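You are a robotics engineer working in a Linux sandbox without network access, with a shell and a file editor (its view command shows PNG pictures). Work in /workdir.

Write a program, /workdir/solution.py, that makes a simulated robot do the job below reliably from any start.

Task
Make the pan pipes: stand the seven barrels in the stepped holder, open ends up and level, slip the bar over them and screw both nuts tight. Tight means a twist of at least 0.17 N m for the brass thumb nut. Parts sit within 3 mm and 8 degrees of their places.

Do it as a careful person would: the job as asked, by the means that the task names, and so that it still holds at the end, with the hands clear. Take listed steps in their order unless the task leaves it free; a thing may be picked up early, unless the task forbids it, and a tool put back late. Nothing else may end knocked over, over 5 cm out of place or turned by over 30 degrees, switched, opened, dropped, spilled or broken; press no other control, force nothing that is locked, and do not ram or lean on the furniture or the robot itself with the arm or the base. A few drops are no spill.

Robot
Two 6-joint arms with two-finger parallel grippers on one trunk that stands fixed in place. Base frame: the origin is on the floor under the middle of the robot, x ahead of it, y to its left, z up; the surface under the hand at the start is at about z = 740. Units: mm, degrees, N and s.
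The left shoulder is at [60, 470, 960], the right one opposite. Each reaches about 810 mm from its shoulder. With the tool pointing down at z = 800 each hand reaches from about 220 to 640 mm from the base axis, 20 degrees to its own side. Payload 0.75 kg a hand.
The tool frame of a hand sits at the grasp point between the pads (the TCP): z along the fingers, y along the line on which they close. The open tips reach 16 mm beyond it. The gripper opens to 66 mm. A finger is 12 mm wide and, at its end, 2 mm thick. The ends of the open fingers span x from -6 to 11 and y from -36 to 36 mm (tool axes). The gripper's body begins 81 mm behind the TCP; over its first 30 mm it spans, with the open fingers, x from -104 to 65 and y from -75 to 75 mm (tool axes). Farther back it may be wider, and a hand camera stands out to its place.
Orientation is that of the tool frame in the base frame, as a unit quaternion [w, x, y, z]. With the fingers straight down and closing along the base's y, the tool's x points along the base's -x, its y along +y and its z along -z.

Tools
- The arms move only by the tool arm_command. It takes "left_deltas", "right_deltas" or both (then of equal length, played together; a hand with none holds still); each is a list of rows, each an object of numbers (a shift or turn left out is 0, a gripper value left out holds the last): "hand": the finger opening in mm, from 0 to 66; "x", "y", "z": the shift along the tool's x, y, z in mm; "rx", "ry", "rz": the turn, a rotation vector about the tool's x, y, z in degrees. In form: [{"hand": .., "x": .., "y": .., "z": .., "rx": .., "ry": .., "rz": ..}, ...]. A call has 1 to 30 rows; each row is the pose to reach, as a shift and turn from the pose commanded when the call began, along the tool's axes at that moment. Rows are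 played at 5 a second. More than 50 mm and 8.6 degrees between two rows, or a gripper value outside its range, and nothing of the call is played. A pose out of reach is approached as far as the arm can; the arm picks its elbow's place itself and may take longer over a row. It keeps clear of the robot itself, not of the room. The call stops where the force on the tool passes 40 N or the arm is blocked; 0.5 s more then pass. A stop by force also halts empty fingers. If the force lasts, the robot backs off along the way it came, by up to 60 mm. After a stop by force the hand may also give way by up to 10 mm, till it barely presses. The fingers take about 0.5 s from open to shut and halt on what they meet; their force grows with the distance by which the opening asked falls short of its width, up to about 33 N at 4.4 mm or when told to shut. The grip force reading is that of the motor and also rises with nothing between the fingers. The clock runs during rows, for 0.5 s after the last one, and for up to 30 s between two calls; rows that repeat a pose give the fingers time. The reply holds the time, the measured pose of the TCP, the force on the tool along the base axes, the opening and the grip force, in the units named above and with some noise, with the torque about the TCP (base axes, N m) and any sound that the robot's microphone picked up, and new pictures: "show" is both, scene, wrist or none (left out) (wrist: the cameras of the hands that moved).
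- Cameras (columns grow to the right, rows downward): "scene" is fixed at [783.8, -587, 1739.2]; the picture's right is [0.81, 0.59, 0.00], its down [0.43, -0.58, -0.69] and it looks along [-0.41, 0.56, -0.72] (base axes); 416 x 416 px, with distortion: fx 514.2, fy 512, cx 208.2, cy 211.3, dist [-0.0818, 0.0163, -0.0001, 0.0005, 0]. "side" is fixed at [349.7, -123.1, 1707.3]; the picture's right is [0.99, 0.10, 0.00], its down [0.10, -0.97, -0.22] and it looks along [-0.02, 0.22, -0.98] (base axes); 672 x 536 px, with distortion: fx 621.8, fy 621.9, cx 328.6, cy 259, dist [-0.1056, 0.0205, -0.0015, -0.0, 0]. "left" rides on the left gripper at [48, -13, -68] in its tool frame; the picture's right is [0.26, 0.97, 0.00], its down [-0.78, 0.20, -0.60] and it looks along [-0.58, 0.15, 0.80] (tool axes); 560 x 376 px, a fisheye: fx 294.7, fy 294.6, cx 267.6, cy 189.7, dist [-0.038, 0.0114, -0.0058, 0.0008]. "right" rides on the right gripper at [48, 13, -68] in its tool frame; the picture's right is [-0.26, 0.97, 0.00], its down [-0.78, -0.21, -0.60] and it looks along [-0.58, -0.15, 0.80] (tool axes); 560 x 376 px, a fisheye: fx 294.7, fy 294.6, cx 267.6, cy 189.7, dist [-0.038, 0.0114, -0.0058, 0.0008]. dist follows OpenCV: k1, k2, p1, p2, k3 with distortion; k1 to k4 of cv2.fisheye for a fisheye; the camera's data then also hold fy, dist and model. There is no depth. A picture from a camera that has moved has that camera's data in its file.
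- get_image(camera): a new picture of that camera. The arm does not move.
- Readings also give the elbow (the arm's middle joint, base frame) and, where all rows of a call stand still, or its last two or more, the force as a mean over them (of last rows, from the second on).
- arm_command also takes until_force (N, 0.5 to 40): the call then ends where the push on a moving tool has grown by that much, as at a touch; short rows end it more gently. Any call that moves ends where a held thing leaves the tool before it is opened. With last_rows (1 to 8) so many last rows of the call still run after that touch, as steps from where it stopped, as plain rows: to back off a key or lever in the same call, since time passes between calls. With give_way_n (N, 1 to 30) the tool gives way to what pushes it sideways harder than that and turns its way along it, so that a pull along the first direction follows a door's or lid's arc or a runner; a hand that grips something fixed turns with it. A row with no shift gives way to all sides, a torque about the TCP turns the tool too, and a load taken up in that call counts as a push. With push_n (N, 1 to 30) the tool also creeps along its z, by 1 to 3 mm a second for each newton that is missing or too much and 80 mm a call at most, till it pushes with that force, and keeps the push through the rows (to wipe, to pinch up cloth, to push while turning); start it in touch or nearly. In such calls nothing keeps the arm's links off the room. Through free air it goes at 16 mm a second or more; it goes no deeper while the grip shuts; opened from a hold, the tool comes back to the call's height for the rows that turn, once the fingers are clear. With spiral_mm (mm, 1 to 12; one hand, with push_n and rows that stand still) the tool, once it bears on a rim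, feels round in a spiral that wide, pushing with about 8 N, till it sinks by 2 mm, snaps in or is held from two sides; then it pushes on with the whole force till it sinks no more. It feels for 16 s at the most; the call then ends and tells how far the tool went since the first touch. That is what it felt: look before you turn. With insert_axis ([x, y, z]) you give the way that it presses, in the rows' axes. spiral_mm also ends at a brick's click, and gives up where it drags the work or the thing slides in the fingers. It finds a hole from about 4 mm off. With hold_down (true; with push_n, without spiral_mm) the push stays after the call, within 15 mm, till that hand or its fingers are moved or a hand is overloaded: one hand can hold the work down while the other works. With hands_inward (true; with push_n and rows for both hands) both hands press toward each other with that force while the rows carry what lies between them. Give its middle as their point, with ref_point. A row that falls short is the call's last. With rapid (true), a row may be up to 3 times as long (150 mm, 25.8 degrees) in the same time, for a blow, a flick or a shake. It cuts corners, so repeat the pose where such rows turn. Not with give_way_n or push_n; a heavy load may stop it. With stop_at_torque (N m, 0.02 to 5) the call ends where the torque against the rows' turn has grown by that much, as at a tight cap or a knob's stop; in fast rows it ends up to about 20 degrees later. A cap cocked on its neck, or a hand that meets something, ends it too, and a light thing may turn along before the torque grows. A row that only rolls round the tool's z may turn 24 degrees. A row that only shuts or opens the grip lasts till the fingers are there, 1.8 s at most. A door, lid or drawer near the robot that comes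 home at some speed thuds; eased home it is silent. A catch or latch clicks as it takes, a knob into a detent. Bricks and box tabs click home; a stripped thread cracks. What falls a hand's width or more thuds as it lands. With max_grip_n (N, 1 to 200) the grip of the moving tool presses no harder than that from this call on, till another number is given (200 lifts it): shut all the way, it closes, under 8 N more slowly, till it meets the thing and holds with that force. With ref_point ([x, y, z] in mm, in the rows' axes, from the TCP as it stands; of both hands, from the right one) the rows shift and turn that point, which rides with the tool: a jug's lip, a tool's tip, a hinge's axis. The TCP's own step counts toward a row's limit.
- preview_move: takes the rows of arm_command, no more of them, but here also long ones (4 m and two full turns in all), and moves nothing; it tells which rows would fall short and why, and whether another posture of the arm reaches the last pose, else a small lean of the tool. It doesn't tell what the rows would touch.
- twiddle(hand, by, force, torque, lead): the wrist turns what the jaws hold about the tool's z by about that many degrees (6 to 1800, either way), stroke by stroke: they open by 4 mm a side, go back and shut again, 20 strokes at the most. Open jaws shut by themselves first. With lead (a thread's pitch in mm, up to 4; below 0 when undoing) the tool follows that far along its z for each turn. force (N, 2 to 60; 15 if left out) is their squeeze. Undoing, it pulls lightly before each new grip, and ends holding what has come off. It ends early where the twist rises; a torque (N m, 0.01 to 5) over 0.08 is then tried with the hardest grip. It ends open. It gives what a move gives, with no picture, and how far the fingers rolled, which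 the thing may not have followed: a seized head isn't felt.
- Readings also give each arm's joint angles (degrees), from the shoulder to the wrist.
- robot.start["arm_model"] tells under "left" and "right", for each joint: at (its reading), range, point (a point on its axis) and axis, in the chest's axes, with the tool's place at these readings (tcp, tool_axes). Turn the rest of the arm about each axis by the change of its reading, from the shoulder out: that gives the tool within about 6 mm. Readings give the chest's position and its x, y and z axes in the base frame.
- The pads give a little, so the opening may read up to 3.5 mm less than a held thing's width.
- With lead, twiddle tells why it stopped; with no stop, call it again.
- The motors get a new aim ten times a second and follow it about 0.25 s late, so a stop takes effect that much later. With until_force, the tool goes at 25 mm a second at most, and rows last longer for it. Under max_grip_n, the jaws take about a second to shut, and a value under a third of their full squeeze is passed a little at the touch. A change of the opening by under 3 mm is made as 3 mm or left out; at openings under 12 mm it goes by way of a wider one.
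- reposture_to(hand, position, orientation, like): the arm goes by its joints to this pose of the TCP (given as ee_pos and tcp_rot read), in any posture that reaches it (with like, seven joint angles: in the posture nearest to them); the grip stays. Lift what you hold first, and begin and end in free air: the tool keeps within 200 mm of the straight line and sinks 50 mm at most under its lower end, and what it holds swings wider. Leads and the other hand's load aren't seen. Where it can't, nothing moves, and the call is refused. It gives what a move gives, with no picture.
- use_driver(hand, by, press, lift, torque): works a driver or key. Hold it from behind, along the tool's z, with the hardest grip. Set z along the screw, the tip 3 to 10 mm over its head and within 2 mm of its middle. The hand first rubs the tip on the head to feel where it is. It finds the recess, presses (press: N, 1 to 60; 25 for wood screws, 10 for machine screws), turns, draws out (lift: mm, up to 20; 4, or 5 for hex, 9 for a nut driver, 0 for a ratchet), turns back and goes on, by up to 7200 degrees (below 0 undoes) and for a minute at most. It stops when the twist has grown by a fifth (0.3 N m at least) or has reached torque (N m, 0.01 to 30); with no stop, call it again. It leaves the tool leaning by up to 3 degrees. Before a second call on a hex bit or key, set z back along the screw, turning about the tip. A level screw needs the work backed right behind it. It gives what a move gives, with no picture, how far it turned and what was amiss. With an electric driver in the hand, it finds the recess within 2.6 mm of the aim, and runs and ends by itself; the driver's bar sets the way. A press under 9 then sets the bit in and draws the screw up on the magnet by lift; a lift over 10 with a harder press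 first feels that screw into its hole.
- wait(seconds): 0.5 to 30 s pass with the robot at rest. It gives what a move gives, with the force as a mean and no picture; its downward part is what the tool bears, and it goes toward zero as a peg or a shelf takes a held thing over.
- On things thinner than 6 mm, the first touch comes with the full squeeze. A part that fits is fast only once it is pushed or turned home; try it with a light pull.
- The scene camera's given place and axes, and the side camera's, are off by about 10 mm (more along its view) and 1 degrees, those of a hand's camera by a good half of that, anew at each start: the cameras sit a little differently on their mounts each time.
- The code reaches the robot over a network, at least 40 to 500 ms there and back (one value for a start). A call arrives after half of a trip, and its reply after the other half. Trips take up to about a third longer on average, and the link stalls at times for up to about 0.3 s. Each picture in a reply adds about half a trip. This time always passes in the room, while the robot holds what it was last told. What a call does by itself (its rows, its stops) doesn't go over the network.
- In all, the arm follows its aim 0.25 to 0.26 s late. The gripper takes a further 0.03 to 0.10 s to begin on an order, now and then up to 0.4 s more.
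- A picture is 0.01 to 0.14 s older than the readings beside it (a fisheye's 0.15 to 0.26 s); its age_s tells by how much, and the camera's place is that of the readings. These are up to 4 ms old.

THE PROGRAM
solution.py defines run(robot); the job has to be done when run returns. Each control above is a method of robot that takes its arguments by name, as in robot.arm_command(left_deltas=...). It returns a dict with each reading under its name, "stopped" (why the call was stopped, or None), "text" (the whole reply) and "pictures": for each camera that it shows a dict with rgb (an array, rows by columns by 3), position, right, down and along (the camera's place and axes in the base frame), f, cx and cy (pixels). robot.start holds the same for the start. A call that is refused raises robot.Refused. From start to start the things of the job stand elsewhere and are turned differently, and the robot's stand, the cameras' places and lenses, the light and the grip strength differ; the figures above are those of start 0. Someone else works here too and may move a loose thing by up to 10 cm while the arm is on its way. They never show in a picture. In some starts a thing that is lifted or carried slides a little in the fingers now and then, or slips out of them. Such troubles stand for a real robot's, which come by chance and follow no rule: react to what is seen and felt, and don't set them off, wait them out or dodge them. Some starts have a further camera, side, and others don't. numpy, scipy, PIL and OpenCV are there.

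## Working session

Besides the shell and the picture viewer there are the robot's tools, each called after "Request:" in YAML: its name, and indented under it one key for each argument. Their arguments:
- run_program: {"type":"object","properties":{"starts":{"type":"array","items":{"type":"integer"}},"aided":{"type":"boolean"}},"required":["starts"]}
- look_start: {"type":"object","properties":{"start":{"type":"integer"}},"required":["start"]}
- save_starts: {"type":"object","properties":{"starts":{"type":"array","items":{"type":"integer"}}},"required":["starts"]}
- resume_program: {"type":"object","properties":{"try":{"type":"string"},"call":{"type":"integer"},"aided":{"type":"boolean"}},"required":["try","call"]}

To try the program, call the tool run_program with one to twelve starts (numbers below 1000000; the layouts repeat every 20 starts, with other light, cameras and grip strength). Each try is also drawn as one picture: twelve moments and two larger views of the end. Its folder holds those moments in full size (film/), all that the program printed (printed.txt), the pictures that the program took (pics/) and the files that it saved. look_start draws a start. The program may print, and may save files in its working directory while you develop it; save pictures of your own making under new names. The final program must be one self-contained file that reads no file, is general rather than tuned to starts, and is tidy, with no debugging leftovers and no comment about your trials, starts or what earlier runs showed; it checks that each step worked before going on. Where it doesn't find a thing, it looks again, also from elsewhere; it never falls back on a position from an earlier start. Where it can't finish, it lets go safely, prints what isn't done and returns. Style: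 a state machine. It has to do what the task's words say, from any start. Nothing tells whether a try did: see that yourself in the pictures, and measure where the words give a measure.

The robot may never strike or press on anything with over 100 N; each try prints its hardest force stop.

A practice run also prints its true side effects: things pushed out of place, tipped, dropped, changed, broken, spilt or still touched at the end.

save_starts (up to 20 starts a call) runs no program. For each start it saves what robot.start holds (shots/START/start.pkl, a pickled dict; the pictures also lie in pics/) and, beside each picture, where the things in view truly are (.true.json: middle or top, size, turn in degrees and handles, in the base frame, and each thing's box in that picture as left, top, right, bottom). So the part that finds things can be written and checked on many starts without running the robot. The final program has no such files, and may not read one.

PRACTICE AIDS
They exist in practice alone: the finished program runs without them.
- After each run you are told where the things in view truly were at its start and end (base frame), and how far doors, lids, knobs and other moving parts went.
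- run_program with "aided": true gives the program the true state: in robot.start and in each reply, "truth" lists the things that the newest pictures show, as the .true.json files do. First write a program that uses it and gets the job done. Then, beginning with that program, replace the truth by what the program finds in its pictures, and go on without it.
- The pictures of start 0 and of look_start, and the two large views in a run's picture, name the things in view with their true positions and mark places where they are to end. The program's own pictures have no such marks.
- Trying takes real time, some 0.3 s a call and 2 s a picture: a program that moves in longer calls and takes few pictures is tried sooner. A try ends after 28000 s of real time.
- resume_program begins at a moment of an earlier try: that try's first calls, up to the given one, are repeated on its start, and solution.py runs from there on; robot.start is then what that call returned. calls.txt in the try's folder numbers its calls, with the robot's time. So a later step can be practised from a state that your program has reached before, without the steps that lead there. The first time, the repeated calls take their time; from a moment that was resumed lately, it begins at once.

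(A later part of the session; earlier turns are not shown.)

```bash
cd /workdir && sed -n 1,420p src/job.py
```

```text
# ---------------------------------------------------------------- moving about and looking

class Crew:
    """Both arms. One works while the other waits beside its shoulder."""

    def __init__(self, robot):
        self.robot, self.world = robot, World()
        self.arms = [Arm(robot, self.world, side) for side in ('left', 'right')]
        self.arm, self.name = None, None
        self.confirmed, self.seated = set(), set()

    @property
    def part(self):
        return self.world.parts[self.name]

    @property
    def piece(self):
        return PIECES[self.name]

    def holding(self):
        return self.name is not None and self.part.arm is not None

    def seat(self, name=None):
        return self.world.pose_of('holder') @ PIECES[name or self.name].seat

    def scenery(self):
        return [(part.pose, part.solids) for name, part in self.world.parts.items()
                if part.known and not part.arm and name != self.name]

    def raised(self, tool):
        """This pose, lifted till the hand and its load clear everything."""
        lowest = apply(tool, hand_outline(self.arm.width)[0])[:, 2].min()
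        if self.holding():
            lowest = min(lowest, self.piece.bottom(tool @ self.part.pose))
        return shifted(z=max(SAFE_Z - lowest, 0)) @ tool

    def rise(self):
        arm, tool = self.arm, self.arm.tool()
        if self.raised(tool)[2, 3] > tool[2, 3] + 4:
            path = list(itertools.takewhile(arm.allows, map(arm.joints, line(tool, self.raised(tool), 10))))
            if path:
                arm.play(path)

    def swing(self, tool, **options):
        self.rise()
        arm, path = self.arm, []
        for q in arm.sweep(arm.joints(tool)):
            higher = arm.joints(self.raised(arm.tool(q)))
            path.append(higher if arm.allows(higher) else q)
        arm.play(path, **options)

    def park(self):
        if self.arm:
            self.swing(inv(self.world.site.pose) @ hand_pose(self.arm.chain.shoulder + (300, 0, 100), 0))
        self.arm = self.arm if self.holding() else None

    def travel(self, arm, tool, hand=None):
        """Go over everything to a pose and look from there."""
        if arm is not self.arm:
            self.park()
            self.arm = arm
        above = self.raised(tool)
        if above[2, 3] < tool[2, 3] + 1:
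            self.swing(above, hand=hand, hold=2, look=True)
        else:
            self.swing(above, hand=hand)
            arm.slide(tool, 6, hold=2, look=True)

    def observe(self, rounds=3):
        """Learn from the working hand's newest picture. The board may have slid. Seated barrels go with the holder."""
        world, tied = self.world, self.seated & set(BARRELS)
        wanted = ['fingers'] + [name for name, part in world.parts.items() if part.known and name not in tied]
        before = world.save()
        self.confirmed, refuted = world.observe(self.arm, self.arm.view, wanted, rounds)
        if refuted['board'] > 100:
            world.restore(before)
            world.loosen(world.site, spread((4, 4, 0), (0, 0, 1)))
            self.confirmed, refuted = world.observe(self.arm, self.arm.view, wanted, 6)
        if refuted['board'] > 100 and 'holder' not in self.confirmed:
            world.restore(before)
            world.site.known = False
            raise Trouble('the board is not where it should be')
        for name in tied:
            world.parts[name].pose = self.seat(name)

    def go_and_see(self, target, avoid=(), arms=None, floor=SAFE_Z, hand=50):
        """Take a picture of a point. Returns the direction of the view, or None if no hand can show it."""
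        arm, tool = viewpoint(Terrain(self.world), arms or self.arms, target, self.scenery(), avoid, floor)
        if arm:
            self.travel(arm, *(self.raised(tool), None) if self.holding() else (tool, hand))
            return unit(target - arm.camera()[:3, 3])

    def sight(self):
        names, parts, _ = self.world.scene(self.arm)
        others = [part for name, part in zip(names, parts) if name != self.name]
        return Sight(self.arm.view, self.arm.camera(), others, self.piece)

    def recheck(self, moves, pivot):
        """Fit the part at work to its colour in the newest picture.

        Returns its best pose, how much better that is, and the match: from 1 (there) to -1 (not there).
        """
        pose = self.world.pose_of(self.name)
        patch = self.sight().patch(apply(pose, self.piece.middle))
        before = patch.score(pose)[0]
        pose = climb(lambda trial: patch.score(trial)[0], pose, pivot, moves, 4)[1]
        evidence, cover, _ = patch.score(pose)
        return pose, (evidence - before) / (cover + 1e-6), evidence / (cover + 1e-6)

    def lose(self, why):
        self.world.put(self.part, self.world.pose_of(self.name), spread(0, 0))
        self.part.known = False
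        self.seated.discard(self.name)
        raise Trouble(why)

    def grasp(self, tool, tolerance=1.4):
        """Lower the open fingers round the part at work and shut them."""
        if self.arm.descend(PAD, apply(tool, PAD), tolerance) > 3:
            raise Trouble('the fingers did not get round it')
        self.arm.still(3, hand=0)
        if abs(self.arm.width + 1 - self.piece.width) > 3:
            self.lose('the fingers missed it')

    def let_go(self, pose):
        self.arm.still(3, hand=self.piece.parted)
        self.world.put(self.part, pose, spread((.4, .4, 1), .5))
        self.arm.slide(shifted(z=35) @ self.arm.tool(), 4, hold=1, look=True)

    def check_grip(self):
        if self.arm.width < self.piece.width - 5:
            self.lose('it slipped out')

    def check_load(self):
        """Learn from the newest picture with a part in the hand. Tells whether it has slid in the fingers."""
        arm, part, before = self.arm, self.part, self.part.pose
        self.check_grip()
        self.observe()
        axes, radius = arm.tool()[:3, :3].T, self.piece.radius
        moves = np.array([[*axes[0], 0, 0, 0], [*axes[2], 0, 0, 0], [0, 0, 0, *axes[1] / radius]])
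        pose, gain, match = self.recheck(moves, apply(inv(part.pose), PAD))
        held = inv(arm.tool()) @ pose
        if gain > .05 + .025 * radius * np.linalg.norm(difference(part.pose, held)[3:]) and match > .45:
            self.world.put(part, held, spread((1.5, .2, 1.5), (.5, 3, .5)), arm, shifted(*PAD))
            self.observe(4)
        change = part.pose @ inv(before)
        return np.linalg.norm(apply(change, PAD) - PAD) > 4 or np.linalg.norm(rotvec(change[:3, :3])) > 6 * DEG

    def check_place(self):
        """Learn from the newest picture, which has to show the part at work about where it is thought to rest."""
        self.observe()
        pose, gain, match = self.recheck(np.diag([1, 1, 1, 0, 0, 1 / self.piece.radius])[[0, 1, 5]], self.piece.middle)
        if self.name not in self.confirmed and match < .1:
            self.lose('it is not where it should be')
        if gain > .15 and match > .45:
            self.world.put(self.part, pose, spread((1.5, 1.5, .5), 1))
            self.observe()

    def check_seat(self):
        """The newest picture has to show the part at work in its seat."""
        self.observe()
        pose, gain, match = self.recheck(np.eye(6)[[2]], self.piece.middle)
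        if self.name not in self.confirmed and match < 0:
            self.lose('it is not in its seat')
        if pose[2, 3] > self.seat()[2, 3] + 4 and gain > .1:
            self.lose('it stands too high')

    def settle(self):
        """Note the part at work as seated."""
        self.seated.add(self.name)
        if self.name not in NUTS:
            self.world.put(self.part, self.seat(), spread((.5, .5, .05), (.05, .05, .3)))

    def examine(self, spot):
        """Look at a spot from three sides and work out how the part at work rests there. False if it is not there."""
        directions, sights, eyes, points = [], [], [self.arm.camera()[:3, 3]], [spot]
        for _ in range(3):
            directions.append(self.go_and_see(spot, directions))
            if directions[-1] is None:
                return False
            self.observe()
            sights.append(self.sight())
            eye = sights[-1].camera[:3, 3]
            near = [point for point in sights[-1].spots() if angle_between(point - eye, spot - eye) < .2]
            if near:
                eyes.append(eye)
                points.append(min(near, key=lambda point: angle_between(point - eye, spot - eye)))
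                spot = meeting_point(eyes, points)
        pose = resting_pose(sights, spot, Terrain(self.world), [self.seat()] + [home[0] for home in self.piece.homes])
        if pose is not None:
            self.world.put(self.part, pose, spread(1, 1))
            way = pose[:3, 3] - self.seat()[:3, 3]
            if np.hypot(*way[:2]) < 3 and -8 < way[2] < 3 and tilt_of(pose) < 8 * DEG:
                self.settle()
        return self.part.known


# ---------------------------------------------------------------- the job

TIGHT = .17
TRIES = {'survey': 6, 'search': 12, 'pick': 16, 'carry': 40, 'stroke': 80, 'inspect': 8, 'give_up': 2, 'leave': 3}
OFFSETS = [(0, 0, 0), (0, 0, 0)] + [(1.3 * math.cos(a), 1.3 * math.sin(a), 0) for a in np.radians([0, 180, 90, 270])]


class Job(Crew):
    """The state machine: each state is a method that returns the next one."""

    def __init__(self, robot):
        super().__init__(robot)
        self.tries, self.misses, self.turns, self.stops = (collections.Counter() for _ in range(4))
        self.tight, self.inspected, self.ending = set(), False, False
        self.berth = self.way = self.tilt = self.azimuths = None

    def run(self):
        state = self.wake
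        while state:
            key = self.name, state.__name__
            self.tries[key] += 1
            try:
                if self.tries[key] <= TRIES.get(state.__name__, 100):
                    state = state()
                else:
                    state = None if self.ending else self.give_up
            except (Trouble, self.robot.Refused) as trouble:
                print(f'{self.name or "kit"}: {trouble}')
                state = state if self.ending else self.recover
        left = [name for name in PIECES if name not in (self.tight if name in NUTS else self.seated)]
        print('Not done: ' + ', '.join(left) if left else 'The pan pipes are made.')

    def wake(self):
        """Learn how each camera sits on its hand, and clear the view of the table."""
        shifts = np.arange(-12, 12.1, 1.5)
        for arm in self.arms:
            self.world.snap(arm, arm.view, ['fingers'], grid(shifts, shifts, np.arange(-21, 22, 3), [0], [0], [0]))
            self.world.observe(arm, arm.view, ['fingers'], 4)
        for self.arm in self.arms:
            self.park()
        return self.survey

    def survey(self):
        """Find the board, and learn how the arms and their cameras truly stand."""
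        world, turns = self.world, np.arange(-8, 8.1) * DEG
        self.park()
        guesses = board_guesses(View(self.robot.get_image(camera='scene')['pictures']['scene']))
        if not guesses:
            raise Trouble('the board is not in sight')
        guesses.sort(key=lambda pose: -pose[0, 0])
        before = world.save()
        world.put(world.site, guesses[self.misses['board'] % 3 // 2], spread((30, 30, 8), (.2, .2, 3)))
        try:
            for arm in [self.arm] if self.holding() else reversed(self.arms):
                toward = 70 * unit(apply(inv(world.site.pose), arm.chain.shoulder) * (0, 1, 0)) + 20 * UP
                sights = [self.go_and_see(toward, arms=[arm], floor=230 - 25 * (self.misses['board'] % 2), hand=30)]
                world.snap(arm, arm.view, ['board', 'holder', 'bar'], grid([0], [0], [0], turns, turns, turns[::2]))
                self.observe(6)
                for hand in (10, 40):
                    sights.append(self.go_and_see(1.5 * toward, sights, [arm], SAFE_Z + 20, hand))
                    self.observe(4)
                if not {'board', 'holder'} <= self.confirmed:
                    raise Trouble('the board is not where it seemed')
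        except Trouble:
            world.restore(before)
            world.site.known = False
            self.misses['board'] += 1
            raise
        return self.carry if self.holding() else self.choose

    def choose(self):
        for self.name in PIECES:
            if self.name == 'bar' and not self.inspected:
                return self.inspect
            if not self.part.known:
                return self.search
            if self.name not in self.seated:
                return self.pick
            if self.name in NUTS and self.name not in self.tight and self.turns[self.name] <= THREAD + 3:
                return self.reach_nut
        return self.leave

    def search(self):
        """Look for the part where it was last, then over the table, and wider each time."""
        last, wide = apply(self.part.pose, self.piece.middle), 380 + 20 * self.tries[self.name, 'search']
        if self.arm and self.tries[self.name, 'pick'] and self.examine(last):
            return self.choose
        ground = grid(range(-wide, wide + 1, 40), range(-wide, wide + 1, 40), [0])
        ground[:, 2] = Terrain(self.world).under(ground) + 5
        places = apply(self.world.site.pose, ground)
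        near = np.min([np.linalg.norm(places - arm.chain.shoulder, axis=1) for arm in self.arms], 0) < 760
        ground = ground[near & (places[:, 0] > 220) & (abs(places[:, 1]) < HALF_WIDTH)]
        unseen, tried = ground[np.argsort(np.linalg.norm(ground - last, axis=1))], []
        while len(unseen):
            target, unseen = unseen[0], unseen[1:]
            if self.go_and_see(target, floor=SAFE_Z + 30, hand=66) is None:
                continue
            self.observe()
            sight = self.sight()
            unseen = unseen[~sight.shows(unseen)]
            for spot in sorted(sight.spots(), key=lambda spot: np.linalg.norm(spot - last)):
                fresh = all(np.linalg.norm(spot - other) > 25 for other in tried)
                if fresh and np.linalg.norm((ground - spot)[:, :2], axis=1).min() < 40:
                    tried.append(spot)
                    if self.examine(spot):
                        return self.choose
        raise Trouble('it is nowhere to be seen')

    def pick(self):
        world, part, piece = self.world, self.part, self.piece
        lying = piece.symmetric and tilt_of(part.pose) > .1
        start = along_axis(part.pose[:3, 2], part.pose[:3, 3]) if lying else part.pose
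        arm, grip, _, _ = route(Terrain(world, self.name), self.arms, piece, self.seat(), start)
        grip = inv(part.pose) @ start @ grip
        above = apply(part.pose, piece.corners)[:, 2].max() + 15 - apply(part.pose @ grip, PAD)[2]
        self.travel(arm, shifted(z=above) @ part.pose @ grip, piece.opening)
        self.check_place()
        arm.slide(shifted(z=above - 8) @ part.pose @ grip, 2)
        self.grasp(part.pose @ grip)
        held = piece.pinched(inv(arm.tool()) @ part.pose)
        world.put(part, held, spread((.6, .15, .6), (.3, 1.5, .3)), arm, shifted(*PAD))
        self.tight.discard(self.name)
        self.turns[self.name] = 0
        arm.slide(shifted(z=25) @ arm.tool(), 3)
        return self.carry

    def target(self):
        return self.seat() if self.berth.final else self.berth.pose

    def over_target(self, up):
        """The tool pose that holds the part this high over the place where it is to end."""
        drop = self.way[2, 3] if self.berth.lead_in else 0
        return shifted(z=up - drop) @ self.target() @ self.way @ inv(self.part.pose)

    def carry(self):
        self.check_grip()
        terrain = Terrain(self.world, give=1.5)
        _, _, self.berth, self.way = route(terrain, self.arms, self.piece, self.seat(), self.part.pose, self.arm)
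        self.travel(self.arm, self.over_target(self.berth.lead_in + 30))
        if self.check_load():
            raise Trouble('it slid in the fingers')
        self.arm.slide(self.over_target(self.berth.lead_in + 20), 2)
        return self.insert if self.berth.lead_in else self.lay

    def lay(self):
        self.arm.descend(PAD, apply(self.over_target(-1), PAD))
        self.let_go(self.target())
        self.part.known = False
        return self.choose

    def insert(self):
        """Line the part up just over the rim, then lower it. Once it is well in, it can be left to slide home."""
        arm, part, drop, rim = self.arm, self.part, self.way[2, 3], self.berth.lead_in
        offset = OFFSETS[self.misses[self.name] % len(OFFSETS)]

        def lower(up, **options):
            arm.descend(part.pose[:3, 3], self.target()[:3, 3] + offset + up * UP, **options)

        lower(rim + 3, tolerance=1)
        arm.look()
        if self.check_load():
            raise Trouble('it slid in the fingers')
        lower(rim + 3, tolerance=.8)
        lower(drop - 1.5, rim=rim - drop + 1.5, feels=16 if self.piece.small else 4)
        arm.look()
        self.check_load()
        pose = self.world.pose_of(self.name)
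        gap = pose[:3, 3] - self.target()[:3, 3]
        if np.hypot(*gap[:2]) > 4.5 or gap[2] > max(rim - 8, 4) or tilt_of(pose) > 10 * DEG:
            self.misses[self.name] += 1
            raise Trouble('it did not go in')
        self.let_go(self.target())
        if self.berth.final:
            self.check_seat()
            self.settle()
        return self.choose

    def on_stud(self, up):
        """The place of the nut at work when it is this high over the bar."""
        return apply(self.world.pose_of('holder'), (0, NUTS[self.name], POST_TOP + BAR_THICK + up))

    def nut_height(self):
        return np.clip(self.part.pose[2, 3] - self.on_stud(0)[2], 0, THREAD)

    def round_nut(self, up):
        """The tool poses of a stroke, this high over the grip on the nut."""
        return [turning_pose(self.on_stud(self.nut_height() + up), azimuth, self.tilt) for azimuth in self.azimuths]

    def reach_nut(self):
        terrain = Terrain(self.world, self.name)
        arm, self.tilt, self.azimuths = longest_stroke(terrain, self.arms, self.piece, self.on_stud(0))
        self.travel(arm, self.round_nut(26)[0], self.piece.parted)
        return self.stroke

    def stroke(self):
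        """Turn the nut as far as the wrist can, pressing lightly, or till the twist has risen past the mark.

        It is tight when it is down and stops the next stroke at once, too. Such a stop makes the wrist spring back,
        so the nut is then turned on while the pads slip.
        """
        arm, name, poses = self.arm, self.name, self.round_nut(-2)
        self.world.put(self.part, frame(None, self.on_stud(self.nut_height())), spread((.2, .2, 1), .2))
        self.check_seat()
        arm.slide(self.round_nut(14)[0], 3)
        self.grasp(self.round_nut(0)[0], 2)
        try:
            arm.glide(poses[1:], stop_at_torque=1.06 * TIGHT)
            end, self.stops[name] = len(poses) - 1, 0
        except Stopped as stop:
            if 'torque' not in str(stop):
                raise
            end = int(np.argmax([np.trace(pose[:3, :3].T @ arm.tool()[:3, :3]) for pose in poses]))
            self.stops[name] = self.stops[name] + 1 if end < min(8, len(poses) - 4) else 1
        turned = (self.azimuths[0] - self.azimuths[end]) / (2 * math.pi)
        self.part.pose = frame(None, self.on_stud(self.nut_height() - turned))
        self.turns[name] += turned
        if self.stops[name] >= (2 if self.turns[name] > THREAD - .4 else 5):
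            arm.glide(self.round_nut(0)[end + 1:end + 16])
            self.tight.add(name)
        arm.still(3, hand=self.piece.parted)
        arm.slide(shifted(z=26) @ arm.tool(), 4)
        self.world.loosen(self.world.site, spread((1, 1, 0), (0, 0, .3)))
        if name in self.tight or self.turns[name] > THREAD + 3:
            return self.choose
```

```bash
cd /workdir && sed -n 420,470p src/job.py; cat src/kit.py src/world.py exp/dev.py; cat tmp/ed.py tmp/sum.sh
```

```text
            return self.choose
        arm.play(arm.path(self.round_nut(26)[end::-1]), hold=2, look=True)
        return self.stroke

    def inspect(self):
        """Look the barrels over from two sides before the bar goes on."""
        directions, matches = [], collections.Counter()
        for _ in range(2):
            top = apply(self.world.pose_of('holder'), (0, 0, STUD_TOP))
            directions.append(self.go_and_see(top, directions, floor=SAFE_Z + 30))
            self.observe()
            for self.name in BARRELS:
                matches[self.name] += self.recheck(np.eye(6)[[2]], self.piece.middle)[2]
        for self.name in BARRELS:
            if matches[self.name] < 0:
                self.lose('it has left its seat')
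        self.inspected = True
        return self.choose

    def recover(self):
        if self.arm and self.name and not self.holding():
            self.arm.still(2, hand=min(max(self.arm.width + 4, self.piece.parted), 66))
        if not self.world.site.known:
            return self.survey
        return self.carry if self.holding() else self.choose

    def give_up(self):
        """Set down what is held, as it is, on the freest place of the board."""
        self.ending = True
        if self.holding():
            pose, spot = self.world.pose_of(self.name), Terrain(self.world).free_spots(0)[0]
            move = shifted(*spot - (*apply(pose, self.piece.middle)[:2], self.piece.bottom(pose)))
            tool = move @ self.arm.tool()
            self.travel(self.arm, shifted(z=20) @ tool)
            self.arm.descend(PAD, apply(tool, PAD))
            self.let_go(move @ pose)
        return self.leave

    def leave(self):
        self.ending = True
        self.park()


def run(robot):
    Job(robot).run()
TABLE_Z = 740.0
BOARD_TOP, BOARD_HALF = 11.0, (110, 260)
BARRELS = {'pink': (58.3, 60, -220), 'purple': (65.4, 0, 190), 'blue': (73.4, -60, 130), 'green': (82.4, 60, 220),
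           'yellow': (87.3, 60, -160), 'orange': (98.0, 0, -190), 'red': (110.0, 60, 160)}
BARREL_RADIUS, SOCKET_TOP = 6.0, 29.0
HOLDER_AT, BAR_AT = (45, 0, 0), (-50, -20, 19)
HOLE_PITCH, STEP_PLUS_LENGTH, POST_TOP, STUD_TOP, STUD_Y = 17.0, 155.7, 102.0, 122.0, 88.0
HOLE_DEPTH, NUTS = 26.7, {'left nut': STUD_Y, 'right nut': -STUD_Y}
BAR_THICK, NUT_HEIGHT, NUT_COLLAR, NUT_RADIUS, THREAD = 8.0, 14.0, 4.0, 12.0, 6.0


def hole_mouth(name):
    return np.array([0, (list(BARRELS).index(name) - 3) * HOLE_PITCH, STEP_PLUS_LENGTH - BARRELS[name][0]])


def board_solids():
    (x, y), top = BOARD_HALF, BOARD_TOP
    solids = [box('board', (-x, x), (-y, y), (top - .5, top)),
              box('table', (.1 - x, x - .1), (.1 - y, y - .1), (0, top - .5), False),
              box('label', (-105.3, -90.9), (-55, 55), (top, top + .2)),
              box('block', (19.6, 70.4), (-11.8, 11.8), (top, 36))]
    for s in (-1, 1):
        solids += [box('block', (19.6, 70.4), (s * 70.7, s * 112.4), (top, 36)),
                   box('block', (-69.8, -30.2), (s * 70 - 23.7, s * 70 - 16.3), (top, 19))]
    return solids + [box('block', (x - 13.4, x + 13.4), (y - 13.4, y + 13.4), (top, SOCKET_TOP))
                     for _, x, y in BARRELS.values()]


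def holder_solids():
    solids = []
    for s in (-1, 1):
        solids += [box('ply', (-13, 13), (s * 59.6, s * 99.9), (BOARD_TOP, POST_TOP)),
                   cylinder('steel', 0, s * STUD_Y, (POST_TOP, STUD_TOP), 3, False)]
    for name in BARRELS:
        _, y, z = hole_mouth(name)
        solids += [box('ply', (-13, 13), (y - HOLE_PITCH / 2, y + HOLE_PITCH / 2), (BOARD_TOP, z)), opening(0, y, z, 6.2)]
    return solids


def bar_solids():
    solids = []
    for s in (-1, 1):
        solids += [box('bar', (-13.8, 13.8), (s * 60.2, s * 99.8), (0, BAR_THICK)),
                   box('bar', (s * 7.5, s * 13.8), (-60.2, 60.2), (0, BAR_THICK)),
                   opening(0, s * STUD_Y, BAR_THICK, 3.6)]
    return solids


def barrel_solids(name):
    length = BARRELS[name][0]
    return [cylinder(name, 0, 0, (0, length), BARREL_RADIUS - .1), opening(0, 0, length, 4.7, False)]


def nut_solids():
    """The flanks mirror their surroundings, so only the top face and its hole are traced."""
    return [cylinder('brass', 0, 0, (NUT_HEIGHT - .1, NUT_HEIGHT), NUT_RADIUS), opening(0, 0, NUT_HEIGHT, 3.3),
            cylinder('steel', 0, 0, (NUT_COLLAR, NUT_HEIGHT - .1), NUT_RADIUS - .1, False),
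            cylinder('steel', 0, 0, (0, NUT_COLLAR), 6.5, False), opening(0, 0, 0, 3.3, False)]


def finger_solids(width):
    """The fingertips, and unpainted blocks that hide what lies behind the knuckles."""
    rings = {15.4: ((-1.4, -.06), (8.6, -.06), (8.6, 1.55), (-1.4, 1.55)),
             -25: ((-16, 4.07), (10.8, 4.07), (16.2, 20.5), (-16, 20.5))}
    solids = []
    for s in (-1, 1):
        solids += [Solid('finger', [(x, s * (width / 2 + y), z) for z, ring in rings.items() for x, y in ring]),
                   box('steel', (-30, 22), (s * (width / 2 + 16), s * (width / 2 + 50)), (-22, -75), False),
                   box('steel', (-30, 12), (s * (width / 2 + 3), s * (width / 2 + 24)), (-23, -75), False)]
    return solids


def board_guesses(view):
    """The two likeliest poses of the board in the base frame, from its blue outline in one picture."""
    cell, centre, half = 8.0, np.array([420.0, 50.0]), 75
    grid = np.stack(np.meshgrid(*[np.arange(-half, half + 1) * cell] * 2), -1)
    shade = cv2.GaussianBlur(np.log(view.rgb + 8), (0, 0), 1)
    blue = shade[..., 2] - shade[..., 0]
    x, y = np.meshgrid(np.arange(-18, 19) * cell, np.arange(-37, 38) * cell)
    outside = np.maximum(abs(x) - BOARD_HALF[0], abs(y) - BOARD_HALF[1])
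    inner, outer = (outside < -6) & (outside > -30), (outside > 6) & (outside < 30)
    pattern = (inner / inner.sum() - outer / outer.sum()).astype(np.float32)
    best = (-np.inf,)
    for angle in np.radians(np.arange(-90, 90, 3)):
        plane = yawed(angle, [*centre, TABLE_Z + BOARD_TOP])
        points = apply(inv(view.given) @ plane, np.dstack([grid, 0 * grid[..., 0]]))
        seen = view.sees(points)
        values = sample(blue, view.project(points))
        if seen.sum() < 200:
            continue
        flat = np.clip(values - np.percentile(values[seen], 15) - .3, -.25, .25) * seen
        _, score, _, (i, j) = cv2.minMaxLoc(cv2.matchTemplate(flat.astype(np.float32), pattern, cv2.TM_CCORR))
        if score > best[0]:
            best = (score, plane @ frame(None, [*grid[j + 37, i + 18], -BOARD_TOP]))
    return [best[1], best[1] @ yawed(math.pi)] if len(best) > 1 else []


# ---------------------------------------------------------------- what is known, and how well

def spread(shift, turn):
    """Standard errors of a pose: shifts in mm and turns in degrees, each one number or three."""
    return np.r_[np.ones(3) * shift, np.ones(3) * turn * DEG]


def grid(*axes):
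    return np.array(list(itertools.product(*axes)), float)


class Node:
    """An uncertain pose (in the board's frame, or the tool frame of the arm that carries it) or six joint offsets."""

    def __init__(self, slot, pose, solids=(), arm=None):
        self.slot, self.pose, self.solids, self.arm, self.known = slot, pose, solids, arm, True


class World:
    """One Kalman filter over the board, the parts, the arms' joint offsets and the hand cameras' mounts."""

    def __init__(self):
        self.nodes, self.cov, self.parts = [], np.zeros((0, 0)), {}
        self.site = self.add(shifted(z=TABLE_Z), spread(0, 0))
        self.site.known = False
        self.add_part('board', np.eye(4), board_solids(), spread(0, 0))
        self.add_part('holder', shifted(*HOLDER_AT), holder_solids(), spread((1, 1, .1), (.1, .1, .5)))
        self.add_part('bar', shifted(*BAR_AT), bar_solids(), spread((2, 2, .1), (.1, .1, 1)))
        for name, (_, x, y) in BARRELS.items():
            self.add_part(name, shifted(x, y, BOARD_TOP), barrel_solids(name), spread((.5, .5, .1), 1))
        for name, y in NUTS.items():
            self.add_part(name, shifted(0, 2.5 * y, BOARD_TOP), nut_solids(), spread(0, 0))
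            self.parts[name].known = False

    def add(self, pose, errors, solids=(), arm=None):
        node = Node(slice(len(self.cov), len(self.cov) + 6), pose, solids, arm)
        self.nodes.append(node)
        self.cov = np.pad(self.cov, (0, 6))
        self.loosen(node, errors)
        return node

    def add_part(self, name, pose, solids, errors):
        self.parts[name] = self.add(pose, errors, solids)

    def loosen(self, node, errors, about=None):
        """Allow for further errors, in the node's own axes or about another frame given like its pose."""
        lever = np.eye(6) if about is None else adjoint(inv(node.pose) @ about)
        self.cov[node.slot, node.slot] += lever * np.square(errors) @ lever.T

    def put(self, node, pose, errors, arm=None, about=None):
        """Forget all about a node and give it a new pose."""
        node.pose, node.arm, node.known = pose, arm, True
        self.cov[node.slot], self.cov[:, node.slot] = 0, 0
        self.loosen(node, errors, about)

    def pose_of(self, name):
        part = self.parts[name]
        return part.arm.tool() @ part.pose if part.arm else part.pose

    def save(self):
        return [node.pose for node in self.nodes], self.cov.copy()

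    def restore(self, state):
        for node, pose in zip(self.nodes, state[0]):
            node.pose = pose
        self.cov = state[1].copy()

    def scene(self, arm):
        """What this arm's camera has before it: names, poses in the camera with solids, and their Jacobians."""
        eye = inv(arm.mount.pose)
        pose, jacobian = arm.chain.forward(arm.q + arm.bias.pose)
        hand = eye @ inv(arm.slack.pose)
        site = hand @ inv(pose) @ self.site.pose
        carried, resting = np.zeros((2, 6, len(self.cov)))
        carried[:, arm.mount.slot] = resting[:, arm.mount.slot] = -np.eye(6)
        resting[:, arm.slack.slot], resting[:, self.site.slot] = -adjoint(eye), adjoint(site)
        resting[:, arm.bias.slot] = -adjoint(hand @ frame(pose[:3, :3].T)) @ jacobian
        names, parts, jacobians = ['fingers'], [(eye, finger_solids(arm.width))], [carried]
        for name, part in self.parts.items():
            if part.known and part.arm in (arm, None):
                names.append(name)
                parts.append(((eye if part.arm else site) @ part.pose, part.solids))
                jacobians.append((carried if part.arm else resting).copy())
                jacobians[-1][:, part.slot] = adjoint(parts[-1][0])
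        return names, parts, np.array(jacobians)

    def edges(self, arm, view, wanted, pitch=.016):
        names, parts, jacobians = self.scene(arm)
        edges = Edges(view, parts, [i for i, name in enumerate(names) if name in wanted], pitch)
        return names, edges, jacobians

    def shift(self, step):
        for node in self.nodes:
            node.pose = node.pose + step[node.slot] if node.pose.ndim == 1 else node.pose @ twist(step[node.slot])

    def snap(self, arm, view, wanted, steps):
        """A coarse start for fit: take the best of some steps of the named parts in the camera's frame."""
        names, edges, jacobians = self.edges(arm, view, wanted, .025)
        if len(edges.point) > 10:
            h = jacobians[names.index(wanted[0])]
            gain = self.cov @ h.T @ np.linalg.inv(h @ self.cov @ h.T + np.diag(spread(.2, .05) ** 2))
            self.shift(gain @ edges.best_of(view, steps))

    def fit(self, arm, view, wanted, rounds=3):
        """Draw the named parts' edges onto the picture. Tells for each how many there are and what share matches."""
        moved, size = np.zeros(len(self.cov)), np.eye(len(self.cov))
        for remaining in range(rounds, -1, -1):
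            names, edges, jacobians = self.edges(arm, view, wanted)
            if len(edges.point) < 10:
                return {}
            slopes = np.einsum('ni,nij->nj', edges.slopes(view), jacobians[edges.owner])
            doubt = np.sqrt(((slopes @ self.cov) * slopes).sum(1))
            reach = 3 + np.minimum(2.5 * doubt, 11) * (remaining / rounds) ** 2
            offset, found = edges.search(view, reach)
            step = 0 * moved
            for k in range(7):
                scale = np.maximum(reach * .6 * .7 ** k, reach * .2)
                weight = found / (1 + ((offset - slopes @ step) / scale) ** 2) ** 2 / .8 ** 2
                normal = size + self.cov @ slopes.T @ (slopes * weight[:, None])
                step = np.linalg.solve(normal, self.cov @ (slopes.T @ (weight * offset)) - moved)
            self.shift(step)
            moved += step
        self.cov = np.linalg.solve(normal, self.cov)
        self.cov = (self.cov + self.cov.T) / 2
        good = found & (abs(offset - slopes @ step) < 1)
        return {names[i]: (np.sum(edges.owner == i), good[edges.owner == i].mean()) for i in set(edges.owner)}

    def observe(self, arm, view, wanted, rounds=3):
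        """Learn from a hand picture.

        Returns the parts that it confirms, and the number of edge points of each that it refutes and leaves out.
        """
        self.put(arm.slack, np.eye(4), spread(.5, .1))
        self.loosen(self.site, spread((.2, .2, 0), (0, 0, .04)))
        self.loosen(arm.bias, .03 * DEG + .002 * abs(arm.q - arm.q_seen))
        arm.q_seen = arm.q
        for name in wanted:
            if name not in ('fingers', 'board'):
                part = self.parts[name]
                if part.arm:
                    self.loosen(part, spread((.1, .03, .3), (.1, .5, .1)), shifted(3, 0, 10))
                else:
                    self.loosen(part, spread((.2, .2, .05), .05))
        before, refuted = self.save(), collections.Counter()
        while True:
            marks = self.fit(arm, view, set(wanted) - set(refuted), rounds)
            poor = {name: count for name, (count, share) in marks.items() if count >= 12 and share < .5}
            if not poor:
                return {name for name, (count, _) in marks.items() if count >= 12}, refuted
            self.restore(before)
            refuted.update(poor)




import pickle, time, sys, os, traceback
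np.set_printoptions(suppress=True,precision=1,linewidth=220)
class Stream(list):
    def __init__(s,name): s.f=open(name,'wb')
    def append(s,x):
        pickle.dump(x,s.f); s.f.flush()
        if isinstance(x,tuple): list.append(s,(x[0],x[1],{k:v for k,v in x[2].items() if k!='pictures'}))
def unstream(name):
    f=open(name,'rb'); out=[]
    while True:
        try: out.append(pickle.load(f))
        except (EOFError,pickle.UnpicklingError): return out[0] if len(out)==1 and isinstance(out[0],list) else out
class Rec:
    """records calls"""
    def __init__(s,robot): s._r=robot; s.start=robot.start; s.Refused=robot.Refused; s.log=Stream('log.pkl'); s.log.append(('start',{},robot.start)); s.base=0; s.t=robot.start['time_s']
    def n(s): return s.base+len(s.log)-1
    def __getattr__(s,name):
        if name.startswith('_'): raise AttributeError(name)
        f=getattr(s._r,name)
        def g(**k):
            if s.t-s.start['time_s']>CAP or time.time()-T0>REALCAP: raise KeyboardInterrupt
            o=f(**k); s.log.append((name,k,o)); s.t=o.get('time_s',s.t)
            if 'reach' in o.get('text','') : print('   !reach', s.n(),[l[:200] for l in o['text'].split('\n') if 'reach' in l])
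            if o.get('stopped'): print('   !stopped', s.n(), o['stopped'][:120])
            for key in o:
                if 'sound' in key or 'heard' in key or 'micro' in key: print('   !sound',s.n(),key,o[key])
            return o
        return g
def overlay(world,arm,view,wanted,name,s=2):
    names,E,_=world.edges(arm,view,wanted)
    im=cv2.resize(np.clip((view.rgb[...,::-1]/255)**.8*270,0,255).astype(np.uint8),None,fx=s,fy=s,interpolation=cv2.INTER_CUBIC)
    if len(E.point):
        off,ok=E.search(view,np.full(len(E.point),4.))
        for p,n,o,k in zip(E.pixel,E.normal,off,ok):
            a=tuple(((p+.5)*s-.5).round().astype(int))
            cv2.circle(im,a,1,(0,255,0) if k and abs(o)<.8 else (0,0,255),-1)
    cv2.imwrite(name,im,[cv2.IMWRITE_JPEG_QUALITY,80])
def P(T): return f'{T[:3,3]} z{T[:3,2]*57.3}'
def TH(T): return f'th{math.acos(np.clip(-T[2,2],-1,1))/DEG*(-1 if T[2,0]>0 else 1):.0f} az{math.atan2(-T[0,1],T[1,1])/DEG:.0f}'
_fit=World.fit
def fit(s,arm,view,wanted,rounds=3):
    m=_fit(s,arm,view,wanted,rounds); s.marks=m; s.allmarks={**getattr(s,'allmarks',{}),**m}; return m
World.fit=fit
JOB=[]
def truth_of(job,name):
    tr=job.robot.log[-1][2].get('truth') or []
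    b=[t for t in (job.robot.start.get('truth') or [])+tr if 'board' in t['name']]
    if not b or name is None: return ''
    b=np.array(b[-1]['centre'],float); b[2]=740; key='nut' if 'nut' in name else 'brown bar' if name=='bar' else name+' felt'
    c=apply(job.world.pose_of(name),PIECES[name].middle); ts=[t for t in tr if key in t['name']]
    if not ts: return ''
    t=min(ts,key=lambda t:np.linalg.norm(np.array(t['centre'])-b-c)); return f"| est-true {c-(np.array(t['centre'])-b)} tilt {tilt_of(job.world.pose_of(name))/DEG:.0f}/{t['tilt']}"
_obs=World.observe
def observe(s,arm,view,wanted,rounds=3):
    a=arm.tool(); s.allmarks={}; b=pickle.dumps((s,arm)); r=_obs(s,arm,view,wanted,rounds); n=arm.robot.n(); d=difference(a,arm.tool()); job=JOB[0]; ref={k for k,(c,v) in s.allmarks.items() if c>=12 and k not in r[0]}
    SNAP.append(dict(n=n,side=arm.side,name=job.name,wanted=list(wanted),before=b,after=pickle.dumps((s,arm))))
    print(f'  look {n} {arm.side[0]} {TH(arm.tool())} d',d[:3],np.degrees(d[3:]),' '.join(f'{k}:{c}/{v:.2f}' for k,(c,v) in sorted(s.allmarks.items()) if k in('board','holder','fingers',job.name) or v<.7),'REFUTED '+str(ref) if ref else '',truth_of(job,job.name) if job.name and job.part.known else '')
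    overlay(s,arm,view,wanted,f'o{n:04d}_{arm.side}.jpg'); return r
World.observe=observe
_re=Crew.recheck
def recheck(s,moves,pivot):
    a=s.world.pose_of(s.name); p,g,m=_re(s,moves,pivot); print(f'      recheck {s.name} gain {g:.3f} match {m:.2f} d',apply(p,pivot)-apply(a,pivot),f'{np.linalg.norm(difference(a,p)[3:])/DEG:.1f}deg', ('hand '+str(apply(inv(s.part.pose),PAD))+' %.1f'%(math.atan2(s.part.pose[0,2],-s.part.pose[2,2])/DEG)) if s.part.arm else P(s.part.pose)); return p,g,m
Crew.recheck=recheck
_rp=resting_pose
def resting_pose(*a):
    t=time.time(); p=_rp(*a); m=''
    if p is not None:
        pa=[x.patch(a[1]) for x in a[0]]; e,c,h=sum(x.score(p) for x in pa); m=f'{P(p)} match {e/c:.2f} holes {h/c:.3f} stray {sum(np.maximum(x.evidence,0).mean() for x in pa)/e-1:.2f}'
    print(f'      resting {time.time()-t:.1f}s spot',a[1],m); return p
_ease=Arm.ease; TR=[]
def ease(s,point,shift,urge):
    _ease(s,point,shift,urge); TR.append((apply(s.tool(),point),s.robot.log[-1][2][s.side+'_force'][2]))
Arm.ease=ease
_desc=Arm.descend
def descend(s,point,goal,*a,**k):
    TR.clear(); g=apply(s.tool(),point)-goal; ok=_desc(s,point,goal,*a,**k)
    print('      descend',s.robot.n(),'%.1f'%ok,'(%.1f %.1f %.0f)'%tuple(g),' '.join('(%.1f %.1f %.0f|%.0f)'%(*(p-goal),f) for p,f in TR)); return ok
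Arm.descend=descend
_glide=Arm.glide
def glide(s,poses,**k):
    n=s.robot.n()
    try: _glide(s,poses,**k)
    finally:
        job=JOB[0]; o=s.robot.log[-1][2]; w,x,y,z=o[s.side+'_tcp_rot']; R=Rotation.from_quat([x,y,z,w]).as_matrix()
        tr=[(t['centre'],t['tilt']) for c in s.robot.log[n-s.robot.base+1:] for t in c[2].get('truth') or [] if 'holder' in t['name']]; c=apply(job.world.site.pose,job.on_stud(0)); tr+=[t['yaw'] for t in o.get('truth') or [] if 'nut' in t['name'] and np.hypot(*(t['centre']-c)[:2])<20]
        print(f"      glide {len(poses)} torque {-R[:,2]@o[s.side+'_moment']:.2f} F {o[s.side+'_force']} w {s.width} height {job.nut_height():.1f} turns {job.turns[job.name]:.1f}",TH(s.tool()),'pad',apply(s.tool(),PAD)-job.on_stud(0),tr)
Arm.glide=glide
def wrap(name):
    f=getattr(Job,name)
    def g(s,*a,**k):
        print(f'== {name} {s.name} call {s.robot.n()} t {s.robot.t:.0f} real {time.time()-T0:.0f}'); STATES.append(dict(n=s.robot.n(),state=name,job=pickle.dumps(s))); return f(s,*a,**k)
    g.__name__=name; setattr(Job,name,g)
for _n in 'wake survey choose search pick carry lay insert reach_nut stroke inspect recover give_up leave'.split():
    if _n!='choose': wrap(_n)
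Arm.__getstate__=lambda s:{k:v for k,v in vars(s).items() if k not in('robot','view')}
Job.__getstate__=lambda s:{k:v for k,v in vars(s).items() if k!='robot'}
Node.__getstate__=lambda s:{k:v for k,v in vars(s).items() if k!='solids'}
for _c in [v for v in list(globals().values()) if isinstance(v,type) and v.__module__==__name__]:
    _c.__module__='__main__'; setattr(sys.modules['__main__'],_c.__name__,_c)
def revive(w):
    for n,p in w.parts.items(): p.solids=PIECES[n].solids if n in PIECES else globals()[n+'_solids']()
T0=time.time()
RESUME=None; CAP=2400; REALCAP=3000
def run(robot):
    global SNAP,STATES
    robot=Rec(robot); SNAP=Stream('snaps.pkl'); STATES=Stream('states.pkl')
    try:
        if RESUME:
            st=[s for s in unstream(f'/workdir/runs/{RESUME[0]}/states.pkl') if s['n']==RESUME[1]][-1]
            job=pickle.loads(st['job']); job.robot=robot; robot.base=RESUME[1]; open('base.txt','w').write(str(RESUME[1])); revive(job.world)
            for a in job.arms:
                a.robot=robot
                if a.side in robot.start['pictures']: a.view=View(robot.start['pictures'][a.side])
            JOB.append(job); Job.wake=lambda s:getattr(s,st['state'])
        else:
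            job=Job(robot); JOB.append(job)
        job.run(); print('END t',robot.t,'calls',robot.n(),'real %.0f'%(time.time()-T0))
    except KeyboardInterrupt: print('CAPPED t',robot.t)
    except Exception: print(traceback.format_exc())
    print('\n'.join(['.'*60]*60))
def sub(f,a,b):
    f='/workdir/'+f; s=open(f).read(); assert s.count(a)==1,(f,a,s.count(a)); open(f,'w').write(s.replace(a,b))
#!/bin/bash
# short trace
for r in "$@"; do echo "#### $r"; grep -v "^\.\.\." runs/$r/printed.txt | grep -v '^  look\|^      \|^== \(recover\|carry\|insert\|stroke\|pick\|search\|reach\)' | cut -c1-150 | uniq -c | sed 's/^ *//' ; done
```

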